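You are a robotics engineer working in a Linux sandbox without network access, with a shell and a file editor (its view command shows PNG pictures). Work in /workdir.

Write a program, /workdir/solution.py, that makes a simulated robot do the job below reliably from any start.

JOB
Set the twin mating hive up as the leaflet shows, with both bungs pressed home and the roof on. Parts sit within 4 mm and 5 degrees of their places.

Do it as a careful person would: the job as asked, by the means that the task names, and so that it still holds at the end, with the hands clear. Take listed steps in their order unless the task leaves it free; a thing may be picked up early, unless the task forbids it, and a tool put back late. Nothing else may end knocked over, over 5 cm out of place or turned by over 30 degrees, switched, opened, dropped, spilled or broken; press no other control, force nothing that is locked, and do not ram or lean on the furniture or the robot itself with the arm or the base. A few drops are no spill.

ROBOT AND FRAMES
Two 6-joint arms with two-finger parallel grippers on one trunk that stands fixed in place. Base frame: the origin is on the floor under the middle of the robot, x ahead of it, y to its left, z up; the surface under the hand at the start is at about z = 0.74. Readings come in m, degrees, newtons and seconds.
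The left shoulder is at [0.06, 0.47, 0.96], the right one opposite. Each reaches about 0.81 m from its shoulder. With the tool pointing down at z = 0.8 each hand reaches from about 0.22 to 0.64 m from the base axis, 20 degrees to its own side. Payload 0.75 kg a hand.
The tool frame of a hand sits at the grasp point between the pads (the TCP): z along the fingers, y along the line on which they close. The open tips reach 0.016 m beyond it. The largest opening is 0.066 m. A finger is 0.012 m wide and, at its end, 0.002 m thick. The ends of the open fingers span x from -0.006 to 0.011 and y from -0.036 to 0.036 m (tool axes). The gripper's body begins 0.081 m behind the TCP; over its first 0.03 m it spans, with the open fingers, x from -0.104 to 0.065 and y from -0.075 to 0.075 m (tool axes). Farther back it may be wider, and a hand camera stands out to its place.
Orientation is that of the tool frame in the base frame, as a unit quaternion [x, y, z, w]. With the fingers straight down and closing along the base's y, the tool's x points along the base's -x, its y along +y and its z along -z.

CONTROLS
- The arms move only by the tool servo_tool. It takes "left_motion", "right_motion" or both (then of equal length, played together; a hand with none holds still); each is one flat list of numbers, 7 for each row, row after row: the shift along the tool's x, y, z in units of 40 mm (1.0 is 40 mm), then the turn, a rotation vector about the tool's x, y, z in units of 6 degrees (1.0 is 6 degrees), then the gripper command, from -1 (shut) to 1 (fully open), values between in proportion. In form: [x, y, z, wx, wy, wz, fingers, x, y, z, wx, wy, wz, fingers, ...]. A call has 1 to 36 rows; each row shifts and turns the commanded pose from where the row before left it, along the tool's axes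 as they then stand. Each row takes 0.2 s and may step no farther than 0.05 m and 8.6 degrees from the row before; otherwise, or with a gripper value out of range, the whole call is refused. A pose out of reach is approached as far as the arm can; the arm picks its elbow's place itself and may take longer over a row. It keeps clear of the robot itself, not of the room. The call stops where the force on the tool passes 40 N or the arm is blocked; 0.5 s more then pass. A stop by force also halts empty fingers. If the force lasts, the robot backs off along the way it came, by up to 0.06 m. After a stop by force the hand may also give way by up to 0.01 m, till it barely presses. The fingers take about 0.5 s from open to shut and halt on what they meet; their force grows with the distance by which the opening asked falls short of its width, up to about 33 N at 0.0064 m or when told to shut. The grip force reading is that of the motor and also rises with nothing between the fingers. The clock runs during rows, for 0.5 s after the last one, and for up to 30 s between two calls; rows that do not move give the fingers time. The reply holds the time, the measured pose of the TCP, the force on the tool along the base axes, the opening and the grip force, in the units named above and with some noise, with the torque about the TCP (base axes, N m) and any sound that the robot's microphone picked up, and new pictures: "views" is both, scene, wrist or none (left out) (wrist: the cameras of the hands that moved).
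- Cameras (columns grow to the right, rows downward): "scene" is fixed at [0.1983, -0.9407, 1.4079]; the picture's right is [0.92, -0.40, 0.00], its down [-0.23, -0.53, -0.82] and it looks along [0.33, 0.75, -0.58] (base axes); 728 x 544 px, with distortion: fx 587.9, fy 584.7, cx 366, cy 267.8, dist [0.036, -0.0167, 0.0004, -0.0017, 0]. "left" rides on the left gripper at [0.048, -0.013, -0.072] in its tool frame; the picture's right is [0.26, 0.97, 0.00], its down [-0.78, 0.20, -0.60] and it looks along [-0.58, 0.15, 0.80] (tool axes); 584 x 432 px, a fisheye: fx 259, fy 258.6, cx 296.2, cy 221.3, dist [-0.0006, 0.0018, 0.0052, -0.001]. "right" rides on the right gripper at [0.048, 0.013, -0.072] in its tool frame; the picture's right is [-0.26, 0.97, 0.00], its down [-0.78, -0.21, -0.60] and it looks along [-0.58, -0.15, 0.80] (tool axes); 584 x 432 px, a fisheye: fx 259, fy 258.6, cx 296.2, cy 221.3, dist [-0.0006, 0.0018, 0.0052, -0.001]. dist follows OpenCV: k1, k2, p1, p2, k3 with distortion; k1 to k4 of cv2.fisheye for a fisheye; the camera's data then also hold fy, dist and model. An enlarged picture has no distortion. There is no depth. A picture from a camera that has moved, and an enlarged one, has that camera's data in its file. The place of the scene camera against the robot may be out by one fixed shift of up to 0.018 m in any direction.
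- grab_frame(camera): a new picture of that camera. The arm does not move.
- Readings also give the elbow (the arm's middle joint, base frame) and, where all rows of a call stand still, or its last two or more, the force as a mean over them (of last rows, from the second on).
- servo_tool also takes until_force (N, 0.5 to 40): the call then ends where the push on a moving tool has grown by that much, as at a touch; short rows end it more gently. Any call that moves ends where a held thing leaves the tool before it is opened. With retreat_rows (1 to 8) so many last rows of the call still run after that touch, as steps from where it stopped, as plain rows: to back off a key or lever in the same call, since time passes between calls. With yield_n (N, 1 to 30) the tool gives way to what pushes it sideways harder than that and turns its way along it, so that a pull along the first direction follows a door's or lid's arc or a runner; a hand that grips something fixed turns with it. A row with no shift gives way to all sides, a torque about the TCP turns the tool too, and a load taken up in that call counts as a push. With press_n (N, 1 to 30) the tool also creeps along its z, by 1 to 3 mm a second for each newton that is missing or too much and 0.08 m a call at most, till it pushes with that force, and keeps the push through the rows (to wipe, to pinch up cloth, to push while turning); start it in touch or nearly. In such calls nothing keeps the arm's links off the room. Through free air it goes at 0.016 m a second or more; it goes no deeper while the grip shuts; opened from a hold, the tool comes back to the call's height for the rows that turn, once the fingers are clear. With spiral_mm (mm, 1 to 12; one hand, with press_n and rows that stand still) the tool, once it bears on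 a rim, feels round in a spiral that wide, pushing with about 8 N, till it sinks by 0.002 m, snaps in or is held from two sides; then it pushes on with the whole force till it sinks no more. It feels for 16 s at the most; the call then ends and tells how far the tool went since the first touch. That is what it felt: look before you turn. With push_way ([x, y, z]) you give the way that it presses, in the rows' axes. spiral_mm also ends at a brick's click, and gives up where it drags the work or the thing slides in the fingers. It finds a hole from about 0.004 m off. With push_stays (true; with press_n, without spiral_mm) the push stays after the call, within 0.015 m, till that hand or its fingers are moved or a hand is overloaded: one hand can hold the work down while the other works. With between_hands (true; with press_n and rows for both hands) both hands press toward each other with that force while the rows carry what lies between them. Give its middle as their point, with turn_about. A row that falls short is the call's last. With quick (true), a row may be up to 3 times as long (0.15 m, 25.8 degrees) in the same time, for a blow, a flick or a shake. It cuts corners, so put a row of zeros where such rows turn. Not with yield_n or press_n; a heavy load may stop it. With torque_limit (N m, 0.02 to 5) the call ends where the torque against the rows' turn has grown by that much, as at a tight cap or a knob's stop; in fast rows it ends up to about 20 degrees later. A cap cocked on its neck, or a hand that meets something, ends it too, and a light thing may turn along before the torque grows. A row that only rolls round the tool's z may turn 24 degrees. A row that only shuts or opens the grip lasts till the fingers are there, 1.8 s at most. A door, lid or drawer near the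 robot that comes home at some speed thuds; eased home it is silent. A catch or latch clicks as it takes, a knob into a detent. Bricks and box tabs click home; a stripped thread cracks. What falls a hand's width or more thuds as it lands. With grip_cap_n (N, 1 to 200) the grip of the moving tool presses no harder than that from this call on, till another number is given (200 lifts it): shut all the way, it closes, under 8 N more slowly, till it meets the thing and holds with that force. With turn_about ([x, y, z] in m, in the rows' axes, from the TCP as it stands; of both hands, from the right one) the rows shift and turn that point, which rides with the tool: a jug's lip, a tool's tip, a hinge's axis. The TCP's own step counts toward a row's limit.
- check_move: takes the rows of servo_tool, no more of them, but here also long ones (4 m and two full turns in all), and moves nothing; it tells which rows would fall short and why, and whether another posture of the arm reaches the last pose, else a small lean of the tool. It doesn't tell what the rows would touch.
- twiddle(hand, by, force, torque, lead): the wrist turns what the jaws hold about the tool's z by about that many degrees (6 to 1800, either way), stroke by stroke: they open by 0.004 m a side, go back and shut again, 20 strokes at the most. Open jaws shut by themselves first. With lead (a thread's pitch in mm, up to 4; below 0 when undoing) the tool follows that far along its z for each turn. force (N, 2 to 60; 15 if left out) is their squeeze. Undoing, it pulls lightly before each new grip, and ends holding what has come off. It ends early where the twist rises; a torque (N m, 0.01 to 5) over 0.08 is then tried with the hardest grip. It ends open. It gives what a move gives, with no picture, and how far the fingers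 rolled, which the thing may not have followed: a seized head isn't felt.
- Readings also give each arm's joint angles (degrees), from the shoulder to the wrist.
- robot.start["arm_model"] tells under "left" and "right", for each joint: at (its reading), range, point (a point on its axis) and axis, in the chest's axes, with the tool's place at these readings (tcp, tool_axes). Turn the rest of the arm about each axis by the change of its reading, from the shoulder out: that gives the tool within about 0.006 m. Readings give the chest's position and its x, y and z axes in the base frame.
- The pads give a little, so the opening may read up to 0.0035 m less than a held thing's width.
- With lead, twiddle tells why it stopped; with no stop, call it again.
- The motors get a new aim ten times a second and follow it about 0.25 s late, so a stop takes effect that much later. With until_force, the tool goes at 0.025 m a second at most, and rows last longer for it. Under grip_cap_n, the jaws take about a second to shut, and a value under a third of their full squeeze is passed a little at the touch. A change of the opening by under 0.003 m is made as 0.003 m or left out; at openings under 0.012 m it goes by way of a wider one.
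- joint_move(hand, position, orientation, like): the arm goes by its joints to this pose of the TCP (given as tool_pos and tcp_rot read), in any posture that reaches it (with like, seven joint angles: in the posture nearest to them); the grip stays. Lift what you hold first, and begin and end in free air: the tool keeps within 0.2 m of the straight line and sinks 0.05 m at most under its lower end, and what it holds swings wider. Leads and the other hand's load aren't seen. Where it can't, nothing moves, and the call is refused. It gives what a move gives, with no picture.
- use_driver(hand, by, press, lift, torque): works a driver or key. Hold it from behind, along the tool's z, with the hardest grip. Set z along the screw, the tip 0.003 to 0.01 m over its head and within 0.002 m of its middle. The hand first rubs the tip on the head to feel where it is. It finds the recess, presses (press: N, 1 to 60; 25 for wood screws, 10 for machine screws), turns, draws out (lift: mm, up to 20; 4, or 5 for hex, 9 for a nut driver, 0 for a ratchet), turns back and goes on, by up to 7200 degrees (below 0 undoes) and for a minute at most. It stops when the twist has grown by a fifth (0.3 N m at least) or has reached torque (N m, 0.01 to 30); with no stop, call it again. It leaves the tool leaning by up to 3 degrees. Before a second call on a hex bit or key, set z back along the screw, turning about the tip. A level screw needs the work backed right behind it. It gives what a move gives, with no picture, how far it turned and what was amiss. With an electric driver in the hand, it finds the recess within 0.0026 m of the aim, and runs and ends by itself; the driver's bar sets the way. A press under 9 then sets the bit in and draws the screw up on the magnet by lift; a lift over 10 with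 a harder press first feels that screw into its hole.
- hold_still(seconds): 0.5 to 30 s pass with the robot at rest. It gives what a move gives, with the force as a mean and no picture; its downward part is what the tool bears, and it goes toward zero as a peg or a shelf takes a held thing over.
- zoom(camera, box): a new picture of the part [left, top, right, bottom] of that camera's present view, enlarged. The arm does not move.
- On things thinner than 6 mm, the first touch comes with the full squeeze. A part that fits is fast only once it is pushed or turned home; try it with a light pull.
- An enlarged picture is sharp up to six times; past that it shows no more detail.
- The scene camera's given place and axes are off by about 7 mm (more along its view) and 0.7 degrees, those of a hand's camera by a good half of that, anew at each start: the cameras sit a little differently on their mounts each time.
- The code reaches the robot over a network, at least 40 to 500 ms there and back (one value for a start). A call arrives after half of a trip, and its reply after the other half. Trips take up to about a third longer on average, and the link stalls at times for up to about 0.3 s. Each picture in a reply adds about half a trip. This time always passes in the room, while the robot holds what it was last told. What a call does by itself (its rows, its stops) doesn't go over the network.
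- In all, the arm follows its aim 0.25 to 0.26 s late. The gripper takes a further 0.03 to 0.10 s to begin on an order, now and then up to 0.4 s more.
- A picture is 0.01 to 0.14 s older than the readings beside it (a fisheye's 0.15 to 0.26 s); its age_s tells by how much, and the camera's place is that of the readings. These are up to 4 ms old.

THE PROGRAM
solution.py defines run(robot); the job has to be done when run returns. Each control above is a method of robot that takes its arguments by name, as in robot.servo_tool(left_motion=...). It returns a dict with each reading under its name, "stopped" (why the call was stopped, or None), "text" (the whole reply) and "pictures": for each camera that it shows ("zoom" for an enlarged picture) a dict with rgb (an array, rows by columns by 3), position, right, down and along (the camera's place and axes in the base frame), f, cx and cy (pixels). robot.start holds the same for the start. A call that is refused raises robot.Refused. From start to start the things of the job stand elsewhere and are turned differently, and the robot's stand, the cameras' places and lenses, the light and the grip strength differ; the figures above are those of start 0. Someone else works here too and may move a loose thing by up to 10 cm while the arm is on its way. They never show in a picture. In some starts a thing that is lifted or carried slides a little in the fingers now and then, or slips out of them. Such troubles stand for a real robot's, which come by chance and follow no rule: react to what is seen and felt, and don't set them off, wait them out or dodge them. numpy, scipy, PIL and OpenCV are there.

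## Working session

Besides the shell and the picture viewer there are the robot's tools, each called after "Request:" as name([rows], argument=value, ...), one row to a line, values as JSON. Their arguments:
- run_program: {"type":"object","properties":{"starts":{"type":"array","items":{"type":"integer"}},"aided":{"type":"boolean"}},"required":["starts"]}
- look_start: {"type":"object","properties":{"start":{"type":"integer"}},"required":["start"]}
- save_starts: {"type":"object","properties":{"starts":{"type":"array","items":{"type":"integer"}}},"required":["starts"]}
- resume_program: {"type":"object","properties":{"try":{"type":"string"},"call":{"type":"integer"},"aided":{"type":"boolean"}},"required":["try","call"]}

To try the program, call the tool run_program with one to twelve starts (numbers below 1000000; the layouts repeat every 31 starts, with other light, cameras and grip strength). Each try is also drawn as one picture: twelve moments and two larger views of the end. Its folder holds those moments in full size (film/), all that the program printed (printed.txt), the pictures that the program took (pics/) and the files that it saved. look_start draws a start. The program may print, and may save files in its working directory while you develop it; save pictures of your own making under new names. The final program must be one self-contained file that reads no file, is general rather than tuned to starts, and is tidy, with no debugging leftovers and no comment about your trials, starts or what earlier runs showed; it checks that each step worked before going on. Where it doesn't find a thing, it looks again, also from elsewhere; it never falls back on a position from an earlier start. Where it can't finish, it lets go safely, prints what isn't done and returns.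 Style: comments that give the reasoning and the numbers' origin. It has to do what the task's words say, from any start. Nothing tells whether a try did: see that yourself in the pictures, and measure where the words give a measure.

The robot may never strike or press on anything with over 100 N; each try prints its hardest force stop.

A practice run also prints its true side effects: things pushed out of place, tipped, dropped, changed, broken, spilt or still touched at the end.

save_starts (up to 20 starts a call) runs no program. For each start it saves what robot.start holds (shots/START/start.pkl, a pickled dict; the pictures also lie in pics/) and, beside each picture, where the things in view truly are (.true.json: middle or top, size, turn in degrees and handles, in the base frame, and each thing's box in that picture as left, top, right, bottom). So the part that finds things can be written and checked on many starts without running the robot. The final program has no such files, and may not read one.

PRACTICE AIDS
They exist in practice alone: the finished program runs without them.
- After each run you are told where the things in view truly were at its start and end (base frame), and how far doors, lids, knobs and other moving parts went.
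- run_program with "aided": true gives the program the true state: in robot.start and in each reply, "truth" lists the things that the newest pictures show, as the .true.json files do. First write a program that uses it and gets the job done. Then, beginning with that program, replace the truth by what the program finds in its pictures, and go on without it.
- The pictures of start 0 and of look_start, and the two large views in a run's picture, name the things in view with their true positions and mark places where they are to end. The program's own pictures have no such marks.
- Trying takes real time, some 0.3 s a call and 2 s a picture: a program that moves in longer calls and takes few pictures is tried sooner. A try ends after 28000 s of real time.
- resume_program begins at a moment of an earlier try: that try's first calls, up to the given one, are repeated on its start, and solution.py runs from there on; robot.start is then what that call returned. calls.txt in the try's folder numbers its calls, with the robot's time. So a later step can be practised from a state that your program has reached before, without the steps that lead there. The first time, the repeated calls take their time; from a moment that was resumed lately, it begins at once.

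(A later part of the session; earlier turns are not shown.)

```bash
cd /workdir && ls && wc -l src/*.py && cat src/00_head.py src/10_geometry.py src/20_shapes.py
```

```text
build.py
dev
dump.py
mont.py
pics
runs
shots
solution.py
src
start0
v
    9 src/00_head.py
   95 src/10_geometry.py
  202 src/20_shapes.py
  105 src/30_arms.py
   84 src/40_belief.py
  231 src/50_vision.py
  151 src/60_world.py
  161 src/62_search.py
   96 src/64_looking.py
  224 src/70_motion.py
 1358 total
"""Sets up the twin mating hive as its leaflet shows."""

import collections
import itertools

import cv2
import numpy as np
from scipy.spatial import ConvexHull
from scipy.spatial.transform import Rotation


# ---------------------------------------------------------------------------------------------
# Rigid motions.  A pose is a 4 x 4 matrix; a small motion is (shift, rotation vector).
# ---------------------------------------------------------------------------------------------

MM = 0.001
DEG = np.pi / 180
UP = np.array([0.0, 0.0, 1.0])


def unit(v):
    v = np.asarray(v, float)
    return v / np.maximum(np.linalg.norm(v, axis=-1, keepdims=True), 1e-12)


def pose(R=None, p=None):
    """A pose, or a stack of poses, from rotations and places."""
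    R = np.eye(3) if R is None else np.asarray(R, float)
    p = np.zeros(3) if p is None else np.asarray(p, float)
    M = np.zeros(np.broadcast_shapes(R.shape[:-2], p.shape[:-1]) + (4, 4))
    M[..., :3, :3], M[..., :3, 3], M[..., 3, 3] = R, p, 1
    return M


def turn(axis, angle):
    """Rotation(s) about the x (0), y (1) or z (2) axis."""
    c, s = np.cos(angle), np.sin(angle)
    R = np.zeros(np.shape(angle) + (3, 3))
    i, j = (axis + 1) % 3, (axis + 2) % 3
    R[..., axis, axis], R[..., i, i], R[..., j, j], R[..., i, j], R[..., j, i] = 1, c, c, -s, s
    return R


def shift(x=0.0, y=0.0, z=0.0):
    return pose(p=(x, y, z))


def standing(x, y, z, yaw):
    """The pose of an upright thing."""
    return pose(turn(2, yaw), np.stack(np.broadcast_arrays(x, y, z), -1))


HALF_TURN = standing(0, 0, 0, np.pi)


def yaw_of(M):
    return np.arctan2(M[..., 1, 0], M[..., 0, 0])


def wrap(angle):
    return (angle + np.pi) % (2 * np.pi) - np.pi


def inverse(M):
    R = np.swapaxes(M[..., :3, :3], -1, -2)
    return pose(R, -(R @ M[..., :3, 3:])[..., 0])


def apply(M, points):
    return points @ np.swapaxes(M[..., :3, :3], -1, -2) + M[..., None, :3, 3].reshape(
        M.shape[:-2] + (1,) * (np.ndim(points) > 1) + (3,))


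def motion(d):
    """The pose that a shift and a rotation vector describe."""
    d = np.asarray(d, float)
    return pose(Rotation.from_rotvec(d[..., 3:]).as_matrix(), d[..., :3])


def difference(A, B):
    """The motion, in A's own axes, that takes A to B."""
    D = inverse(A) @ B
    return np.concatenate([D[..., :3, 3], Rotation.from_matrix(D[..., :3, :3]).as_rotvec()], -1)


def gap(A, B):
    """Distance and angle between two poses."""
    d = difference(A, B)
    return np.linalg.norm(d[..., :3], axis=-1), np.linalg.norm(d[..., 3:], axis=-1)


def blend(A, B, fractions):
    """Poses on the straight way from A to B."""
    return A @ motion(np.outer(fractions, difference(A, B)))


def skew(v):
    return np.cross(np.eye(3), v)


def adjoint(M):
    """Turns a small motion in M's own axes into the same motion in the base frame."""
    R = M[:3, :3]
    return np.block([[R, skew(M[:3, 3]) @ R], [np.zeros((3, 3)), R]])


# ---------------------------------------------------------------------------------------------
# The things' shapes, as unions of convex pieces.  All sizes are in mm; they were measured by
# fitting the pieces' edges to enlarged pictures taken from several sides.
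# ---------------------------------------------------------------------------------------------

TABLE_Z = 0.74
# The bench's edges shift against the robot by some centimetres; it surely covers this much.
SURE_BENCH = np.array([[0.26, -0.6], [0.92, 0.52]])
BENCH, GREEN, WOOD, BROWN, CORK, WAX, WHITE, YELLOW, SLATE, METAL, DARK, OTHER, BLUE = range(13)


def block(x0, x1, y0, y1, z0, z1, paint, bevel=(0, 0)):
    """A box; bevel takes so much off its upper edges at x0 and at x1."""
    side = [(x0, z0), (x1, z0), (x0, z1 - bevel[0]), (x0 + bevel[0], z1),
            (x1, z1 - bevel[1]), (x1 - bevel[1], z1)]
    return prism(side, y0, y1, paint)


def prism(outline, y0, y1, paint):
    """A convex outline in x and z, drawn out along y."""
    return [(np.array([(x, y, z) for x, z in outline for y in (y0, y1)], float), paint)]


def drum(rings, paint, sides=24):
    """A round piece from its (radius, height) rings."""
    angles = np.arange(sides) * 2 * np.pi / sides
    return [(np.array([(r * np.cos(a), r * np.sin(a), z) for r, z in rings for a in angles]), paint)]


def mirrored(pieces, axes):
    """The pieces together with their mirror images along the named axes."""
    for axis in axes:
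        flip = np.where(np.arange(3) == "xyz".index(axis), -1, 1)
        pieces = pieces + [(corners * flip, paint) for corners, paint in pieces]
    return pieces


def shifted(pieces, x=0, y=0, z=0):
    return [(corners + [x, y, z], paint) for corners, paint in pieces]


class Shape:
    """Convex pieces, prepared for ray casting, for edge matching and for distance queries."""

    def __init__(self, pieces, solid=None, edges=None):
        planes, owner, paints, spans = [], [], [], []
        for index, (corners, paint) in enumerate(pieces):
            hull = ConvexHull(corners)
            faces = hull.equations[np.unique(hull.equations.round(4) + 0.0, axis=0, return_index=True)[1]]
            corners = corners[hull.vertices]
            on = abs(corners @ faces[:, :3].T + faces[:, 3]) < 1e-3
            # Two corners that share two faces span an edge.
            spans += [sorted((tuple(corners[i]), tuple(corners[j])))
                      for i, j in zip(*np.nonzero(np.triu(on.astype(int) @ on.T >= 2, 1)))]
            planes.append(faces)
            owner += [index] * len(faces)
            paints += [paint] * len(faces)
        planes = np.vstack(planes)
        self.normals, self.offsets = planes[:, :3], -planes[:, 3] * MM
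        self.owner, self.paints = np.array(owner), np.array(paints)
        self.starts = np.flatnonzero(np.diff(self.owner, prepend=-1))

        # Every edge gets a point each millimetre; those buried between pieces can never be seen.
        points, tangents = [np.zeros((0, 3))], [np.zeros((0, 3))]
        for a, b in np.array(spans if edges is None else edges):
            count = max(1, round(np.linalg.norm(b - a)))
            points.append(a + np.outer((np.arange(count) + 0.5) / count, b - a))
            tangents.append(np.tile(unit(b - a), (count, 1)))
        points, tangents = np.vstack(points), np.vstack(tangents)
        across = unit(np.cross(tangents, [0.48, 0.6, 0.64]))
        ring = [np.cos(a) * across + np.sin(a) * np.cross(tangents, across) for a in np.arange(8) * np.pi / 4]
        exposed = ~np.all([self.contains((points + 0.2 * d) * MM) for d in ring], axis=0)
        keep = np.sort(np.unique(points[exposed].round(1), axis=0, return_index=True)[1])
        self.points, self.tangents = points[exposed][keep] * MM, tangents[exposed][keep]
        # Golden-ratio ranks: the points below any rank lie evenly along every edge.
        self.ranks = np.arange(len(keep)) * 0.6180339887 % 1

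        # Probes, some 20 mm apart along the edges, stand for the thing where it may bump into others.
        probes = [np.linspace(a, b, 2 + int(np.linalg.norm(b - a) / 20)) for a, b in np.array(spans)]
        self.probes = np.unique(np.vstack(probes).round(1), axis=0) * MM

        # Samples lie inside the pieces, the more in one the larger it is.
        rng, sizes = np.random.default_rng(0), np.array([ConvexHull(corners).area for corners, _ in pieces])
        self.samples = np.array([rng.dirichlet(np.full(len(pieces[i][0]), 2 / len(pieces[i][0]))) @ pieces[i][0] * MM
                                 for i in rng.choice(len(pieces), 80, p=sizes / sizes.sum())])

        self.pieces = pieces
        every = np.vstack([corners for corners, _ in pieces]) * MM
        hull = ConvexHull(every)
        self.hull = every[hull.vertices]
        # The ways in which it may lie: one for each facet of its hull, likelier the larger the facet.
        a, b, c = np.swapaxes(every[hull.simplices], 0, 1)
        self.rest_odds = np.linalg.norm(np.cross(b - a, c - a), axis=1) / (2 * hull.area)
        level = unit(b - a)
        self.rests = np.stack([level, np.cross(level, hull.equations[:, :3]), -hull.equations[:, :3]], 1)
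        self.low, self.high = every.min(0), every.max(0)
        self.centre, self.radius = (self.low + self.high) / 2, np.linalg.norm(self.high - self.low) / 2
        self.corners = np.array(list(itertools.product(*zip(self.low, self.high))))
        solid = [corners * MM for corners, _ in solid or pieces]
        self.box_middles = np.array([(c.max(0) + c.min(0)) / 2 for c in solid], np.float32)
        self.box_halves = np.array([(c.max(0) - c.min(0)) / 2 for c in solid], np.float32)

    def contains(self, points):
        outside = points @ self.normals.T - self.offsets
        return (np.maximum.reduceat(outside, self.starts, axis=1) < 0).any(1)

    def cast(self, origin, rays):
        """Inverse distance (0 for a miss) and face of the first hit of rays from one origin.

        The inverse distance to a plane is linear in the ray, so one product gives them all: a
        ray is inside a piece behind its last front plane and before its first back plane.
        """
        room = self.offsets - self.normals @ origin
        room[abs(room) < 1e-9] = 1e-9
        front = room < 0
        seen = np.add.reduceat(front, self.starts)[self.owner] > 0
        slopes = (self.normals / room[:, None]).astype(np.float32)
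        rays = rays.astype(np.float32).T
        faces, backs = np.flatnonzero(front), np.flatnonzero(~front & seen)
        if not len(faces):
            return np.zeros(rays.shape[1]), np.zeros(rays.shape[1], int)
        first = np.flatnonzero(np.diff(self.owner[faces], prepend=-1))
        back_first = np.flatnonzero(np.diff(self.owner[backs], prepend=-1))
        entries, exits = slopes[faces] @ rays, slopes[backs] @ rays
        best, face = np.zeros(rays.shape[1], np.float32), np.zeros(rays.shape[1], int)
        for a, b, c, d in zip(first, [*first[1:], len(faces)], back_first, [*back_first[1:], len(backs)]):
            enter = entries[a:b].min(0)
            hit = np.flatnonzero((enter > best) & (enter > exits[c:d].max(0)))
            best[hit], face[hit] = enter[hit], faces[a + entries[a:b, hit].argmin(0)]
        return best, face

    def distance(self, points):
        """Distance of points from the thing's solid boxes; negative inside."""
        best = np.full(len(points), np.inf, np.float32)
        points = np.ascontiguousarray(points.T, np.float32)
        for middle, half in zip(self.box_middles, self.box_halves):
            beyond = abs(points - middle[:, None]) - half[:, None]
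            outside = np.sqrt((np.maximum(beyond, 0) ** 2).sum(0))
            np.minimum(best, outside + np.minimum(beyond.max(0), 0), out=best)
        return best


# The hive's frame: x along its length, the front with the entrances towards -y, z = 0 below.
FRAME_SLOTS, FEEDER_SLOTS = (-57.5, -22.5, 22.5, 57.5), (-94.5, 94.5)
ENTRANCES, COVER_PLACES = (-60, 60), (-61.5, 61.5)
FLOOR, LEDGE, RIM = 10, 104, 115
# Things that come on a stand are looked for together with it.
GROUPS = {"full rack": [("rack", (0, 0, 0))] + [("frame", (0, y, 14)) for y in (-72, -24, 24, 72)],
          "standing divider": [("divider stand", (0, 0, 0)), ("divider", (0, 0, 8))]}


def make_shapes():
    runner = block(21, 26, -76, -72, FLOOR, 42, METAL) + block(16, 26, -78.5, -76, FLOOR, 42, METAL)
    liner = (block(3.5, 134, 60, 67, FLOOR, LEDGE, WOOD) + block(110.2, 134, 60, 67, LEDGE, RIM, WOOD, (2, 0))
             + sum((block(a, b, 60, 67, LEDGE, RIM, WOOD, (2, 2))
                    for a, b in ((3.5, 10.8), (34.2, 45.8), (69.2, 78.8))), []))
    floor = block(-134, 134, -92, 72, 0, FLOOR, GREEN)
    ends = mirrored(block(122, 134, -60, 60, FLOOR, RIM, GREEN) + block(134, 149, -60, 60, 86, 100, GREEN), "x")
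    hive = Shape(
        floor + ends + mirrored(liner, "xy") + mirrored(shifted(mirrored(runner, "x"), ENTRANCES[1]), "x")
        + mirrored(block(-134, 134, 67, 72, FLOOR, RIM, GREEN) + block(-3.5, 3.5, 64, 67, FLOOR, RIM, WOOD), "y"),
        floor + ends + mirrored(block(-134, 134, 60, 72, FLOOR, RIM, GREEN), "y")
        + mirrored(shifted(mirrored(block(16, 26, -78.5, -72, FLOOR, 42, METAL), "x"), ENTRANCES[1]), "x"))

    top_bar = block(-66, 66, -11, 11, 83, 90, WOOD)
    frame = Shape(top_bar + block(-46, 46, -7, 7, 0, 6, WOOD) + block(-46, 46, -0.8, 0.8, 6, 83, WAX)
                  + mirrored(block(46, 52, -9, 9, 0, 83, WOOD), "x"))

    lugs = mirrored(block(52, 66, -15, 15, 73, 80, WHITE), "x")
    feeder = Shape(lugs + block(-52, 52, -16, 16, 0, 2.5, WHITE) + mirrored(block(-52, 52, 13.5, 16, 2.5, 80, WHITE), "y")
                   + mirrored(block(49.5, 52, -13.5, 13.5, 2.5, 80, WHITE), "x"),
                   lugs + block(-52, 52, -16, 16, 0, 80, WHITE))

    # The slide's back lies in y = 0; its tab stands out towards -y.
    tab = block(-6, 6, -23.3, -3, 37, 55, YELLOW)
    slide = Shape(tab + block(-20, 20, -3, 0, 26, 55, YELLOW)
                  + mirrored(prism([(13, 0), (18, 0), (20, 2), (20, 26), (13, 26)], -3, 0, YELLOW), "x")
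                  + sum((block(-13, 13, -3, 0, z, z + 3.1, YELLOW) for z in (4.3, 11.55, 18.8)), []),
                  tab + block(-20, 20, -3, 0, 0, 55, YELLOW))

    board = block(-61.2, 61.2, -70.5, 70.5, 4.5, 10, WOOD) + mirrored(block(40, 52, -50, 50, 10, 23.5, WOOD), "x")
    shapes = {
        "hive": hive, "frame": frame, "feeder": feeder, "slide": slide,
        "divider": Shape(block(-63.5, 63.5, -3, 3, 0, 104, BROWN)),
        "cover": Shape(board + drum([(12, 9.9), (12, 10.05)], BROWN), board),
        "bung": Shape(drum([(11.5, 0), (12, 6)], CORK) + drum([(17.5, 6), (17.5, 19)], CORK)),
        "roof": Shape(block(-145, 145, -83, 83, 0, 46, GREEN) + block(-145, 145, -83, 83, 46, 47, SLATE)
                      + block(-60, 60, -10, 10, 47, 69, WOOD)),
        "rack": Shape(block(-69, 69, -98, 98, 0, 8, BROWN) + mirrored(block(56, 68, 74, 90, 8, 84, BROWN), "xy")
                      + mirrored(block(56, 68, -90, 90, 84, 97, BROWN), "x")),
        "divider stand": Shape(block(-50, 50, -12, 12, 0, 8, BROWN) + mirrored(block(-35, 35, 3.5, 11.5, 8, 28.5, BROWN), "y")),
        "slide stand": Shape(block(-41, 41, -39, 39, 0, 8, BROWN) + mirrored(
            block(19, 28, -22, 22, 8, 28.5, BROWN) + block(32.5, 41, -22, 22, 8, 28.5, BROWN), "x")),
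        "leaflet": Shape(prism([(0, 2), (150, 266), (153, 264), (4, 2)], -203, 203, WHITE) + block(0, 195, -203, 203, 0, 2, WHITE),
                         sum((block(15 * i, 195, -203, 203, 0, 26.6 * (i + 1), WHITE) for i in range(10)), [])),
        "flask": Shape(drum([(38, 0), (38, 190), (32, 204)], BLUE) + drum([(33, 204), (33, 258)], DARK)),
    }
    for whole, parts in GROUPS.items():
        shapes[whole] = Shape(sum((shifted(shapes[kind].pieces, *place) for kind, place in parts), []))
    return shapes
```

```bash
cd /workdir && cat src/30_arms.py src/40_belief.py
```

```text
# ---------------------------------------------------------------------------------------------
# The arms.  Lengths and ranges are those of robot.start["arm_model"]; the six angles here are
# waist, shoulder, elbow, forearm roll, wrist bend and wrist roll, with the same signs on both
# sides.  The hand's sizes come from its description and from its outline in the pictures.
# ---------------------------------------------------------------------------------------------

HANDS = ("left", "right")
SIDE = {"left": -1, "right": 1}
OTHER_HAND = {"left": "right", "right": "left"}
UPPER_ARM, FOREARM, HAND_LENGTH = np.array([0.05955, 0, 0.3]), 0.3, 0.1997
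JOINT_AXES = (2, 1, 1, 2, 1, 2)
# The elbow stays clear of the stretched arm and the wrist clear of the straight one: at both the
# robot cannot follow small steps.
LOWEST, HIGHEST = np.radians([-150, -95, 30, -165, 10, -168]), np.radians([150, 66, 165, 165, 120, 168])
FULL_OPENING = 0.066
PINCH = np.array([4.6, 0, 12.0]) * MM       # the middle of the fingertips' pads, in the tool frame


def shoulder(hand):
    return np.array([0.06, -0.47 * SIDE[hand], 0.96])


def links(angles, hand):
    """The frames behind each of the six joints and, last, the tool's."""
    angles = np.asarray(angles, float)
    steps = (shoulder(hand), np.zeros(3), UPPER_ARM, FOREARM * UP, np.zeros(3), np.zeros(3))
    frames, M = [], np.eye(4)
    for joint, step in enumerate(steps):
        M = M @ pose(turn(JOINT_AXES[joint], angles[..., joint]), step)
        frames.append(M)
    return frames + [M @ shift(z=HAND_LENGTH)]


def forward(angles, hand):
    return links(angles, hand)[-1]


def solve(tool, hand):
    """Joint angles for tool poses: elbow up, wrist bent downwards.  Too far a pose gives a straight arm."""
    wrist = tool[..., :3, 3] - tool[..., :3, 2] * HAND_LENGTH - shoulder(hand)
    upper, crook = np.linalg.norm(UPPER_ARM), np.arctan2(UPPER_ARM[0], UPPER_ARM[2])
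    bend = np.arccos(np.clip(((wrist ** 2).sum(-1) - upper ** 2 - FOREARM ** 2) / (2 * upper * FOREARM), -1, 1))
    waist = np.arctan2(wrist[..., 1], wrist[..., 0])
    lean = (np.arctan2(np.hypot(wrist[..., 0], wrist[..., 1]), wrist[..., 2])
            - np.arctan2(FOREARM * np.sin(bend), upper + FOREARM * np.cos(bend)) - crook)
    W = np.swapaxes(turn(2, waist) @ turn(1, lean + bend + crook), -1, -2) @ tool[..., :3, :3]
    return np.stack([waist, lean, bend + crook, np.arctan2(W[..., 1, 2], W[..., 0, 2]),
                     np.arccos(np.clip(W[..., 2, 2], -1, 1)), np.arctan2(W[..., 2, 1], -W[..., 2, 0])], -1)


def jacobian(angles, hand):
    """The tool's small motion, in its own axes, for a small turn of each joint."""
    frames = links(angles, hand)
    back = inverse(frames[-1])
    return np.stack([adjoint(back @ M)[:, 3 + axis] for M, axis in zip(frames, JOINT_AXES)], 1)


def make_robot_shapes():
    """A finger has y = 0 at its pad and grows outwards.  Only its three measured outlines are matched."""
    a, b, c, e = np.array([(9.69, 0.25, 15.52), (-0.37, -0.11, 14.68), (-19.62, 5.12, -40), (15.5, 14.61, -15)])
    blade = [(np.array([a, b, c, e, (9, 2, 14), (-0.4, 2, 14), (-19.6, 25, -40), (17, 6, -40), (17, 25, -40)]), DARK)]
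    knuckle = block(-20, 19, 6, 36, -75, -24, DARK)
    steps = block(-3, 11, 0, 5, 7, 15.5, DARK) + block(-7, 13, 0, 9, -3, 7, DARK) + block(-14, 17, 0, 18, -24, -3, DARK)
    shapes = {}
    for side in (-1, 1):
        flip = np.array([1, side, 1])
        outlines = [(p * flip, (p + (q - p) * share) * flip) for p, q, share in ((a, b, 1), (b, c, 0.7), (a, e, 0.8))]
        shapes[side] = Shape(*([(corners * flip, paint) for corners, paint in part + knuckle] for part in (blade, steps)),
                             edges=outlines)
    shapes["palm"] = Shape(block(-35, 35, -77, 77, -105, -75, DARK) + block(-106, -30, -25, 25, -140, -81, DARK)
                           + block(-38, 38, -38, 38, -235, -105, DARK), edges=[])
    shapes["camera"] = Shape(prism([(40, -70), (56, -66), (68, -82), (60, -100), (35, -100)], -28, 28, DARK), edges=[])
    shapes["forearm"] = Shape(block(-28, 28, -40, 40, -320, 10, DARK), edges=[])
    shapes["upper arm"] = Shape(block(-28, 28, -45, 45, 0, 325, DARK) + block(28, 80, -45, 45, 270, 325, DARK)
                                + block(-60, 60, -65, 65, -60, 50, DARK), edges=[])
    return shapes


def strain(angles):
    """How awkward postures are: 0 well inside the joints' ranges, some units near their ends, infinite beyond."""
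    room = np.minimum(angles - LOWEST, HIGHEST - angles)
    cost = (np.maximum(1 - room / (18 * DEG), 0) ** 2).sum(-1) * 3
    # The wrist keeps off the arm's own pedestal.
    reach = (UPPER_ARM[0] * np.cos(angles[..., 1]) + UPPER_ARM[2] * np.sin(angles[..., 1])
             + FOREARM * np.sin(angles[..., 1] + angles[..., 2]))
    return np.where((room > 0).all(-1) & (reach > 0.17), cost, np.inf)


FAR = 0.03      # clearance beyond this is not told apart


def clearance(frames, probes, obstacles, floor=TABLE_Z):
    """For each of a stack of poses: how far the probes stay from the bench and from the obstacles.

    Each probe has x, y, z and a margin of its own.
    """
    points = apply(frames, probes[:, :3]).astype(np.float32)
    room = np.minimum(points[..., 2] - floor, FAR)
    for shape, M in obstacles:
        local = (points - M[:3, 3].astype(np.float32)) @ M[:3, :3].astype(np.float32)
        near = ((local > shape.low - FAR) & (local < shape.high + FAR)).all(-1)
        room[near] = np.minimum(room[near], shape.distance(local[near]))
    return (room - probes[:, 3]).min(-1)


# ---------------------------------------------------------------------------------------------
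# What is believed about the world: one Kalman filter over the cameras, the hands and the things.
# Every picture tells only where a thing lies as seen from a camera; the filter shares that out.
# ---------------------------------------------------------------------------------------------

def spread(shift_mm, turn_deg):
    """A covariance from standard deviations, each one number or one for each axis."""
    return np.diag(np.r_[np.ones(3) * shift_mm * MM, np.ones(3) * turn_deg * DEG] ** 2)


class Node:
    """A pose relative to a parent node or to the base, or else a plain list of constants."""

    def __init__(self, parent, local, index, shape):
        self.parent, self.local, self.index, self.shape = parent, local, index, shape

    def correct(self, step):
        self.local = self.local @ motion(step) if self.local.ndim == 2 else self.local + step


class Belief:
    def __init__(self):
        self.nodes, self.cov = {}, np.zeros((0, 0))

    def add(self, name, parent, local, cov, shape=None):
        """Sets a node anew, forgetting all that tied it to the others."""
        if name in self.nodes:
            index = self.nodes[name].index
        else:
            index, self.cov = slice(len(self.cov), len(self.cov) + len(cov)), np.pad(self.cov, (0, len(cov)))
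        self.nodes[name] = Node(parent, local, index, shape)
        self.cov[index], self.cov[:, index] = 0, 0
        self.cov[index, index] = cov

    def pose(self, name):
        if name is None:
            return np.eye(4)
        node = self.nodes[name]
        return self.pose(node.parent) @ node.local

    def slope(self, name):
        """How the filter's errors move a node, as a small motion in the base frame."""
        if name is None:
            return np.zeros((6, len(self.cov)))
        node = self.nodes[name]
        J = self.slope(node.parent)
        J[:, node.index] = adjoint(self.pose(name))
        return J

    def relative(self, name, frame):
        """A node's pose in another's frame, and how the filter's errors move it in its own axes."""
        M = self.pose(name)
        return inverse(self.pose(frame)) @ M, adjoint(inverse(M)) @ (self.slope(name) - self.slope(frame))

    def doubt(self, name, frame):
        H = self.relative(name, frame)[1]
        return H @ self.cov @ H.T

    def update(self, H, surprise, noise):
        gain = np.linalg.solve(H @ self.cov @ H.T + noise, H @ self.cov).T
        rest = np.eye(len(self.cov)) - gain @ H
        self.cov = rest @ self.cov @ rest.T + gain @ noise @ gain.T
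        step = gain @ surprise
        for node in self.nodes.values():
            node.correct(step[node.index])

    def loosen(self, name, cov):
        index = self.nodes[name].index
        self.cov[index, index] += cov

    def attach(self, name, parent):
        """Hands a node over to another parent without moving it."""
        node = self.nodes[name]
        node.local, H = self.relative(name, parent)
        node.parent = parent
        self.carry(name, H)

    def carry(self, name, H):
        """The node's error becomes H times the filter's errors."""
        change = np.eye(len(self.cov))
        change[self.nodes[name].index] = H
        self.cov = change @ self.cov @ change.T
```

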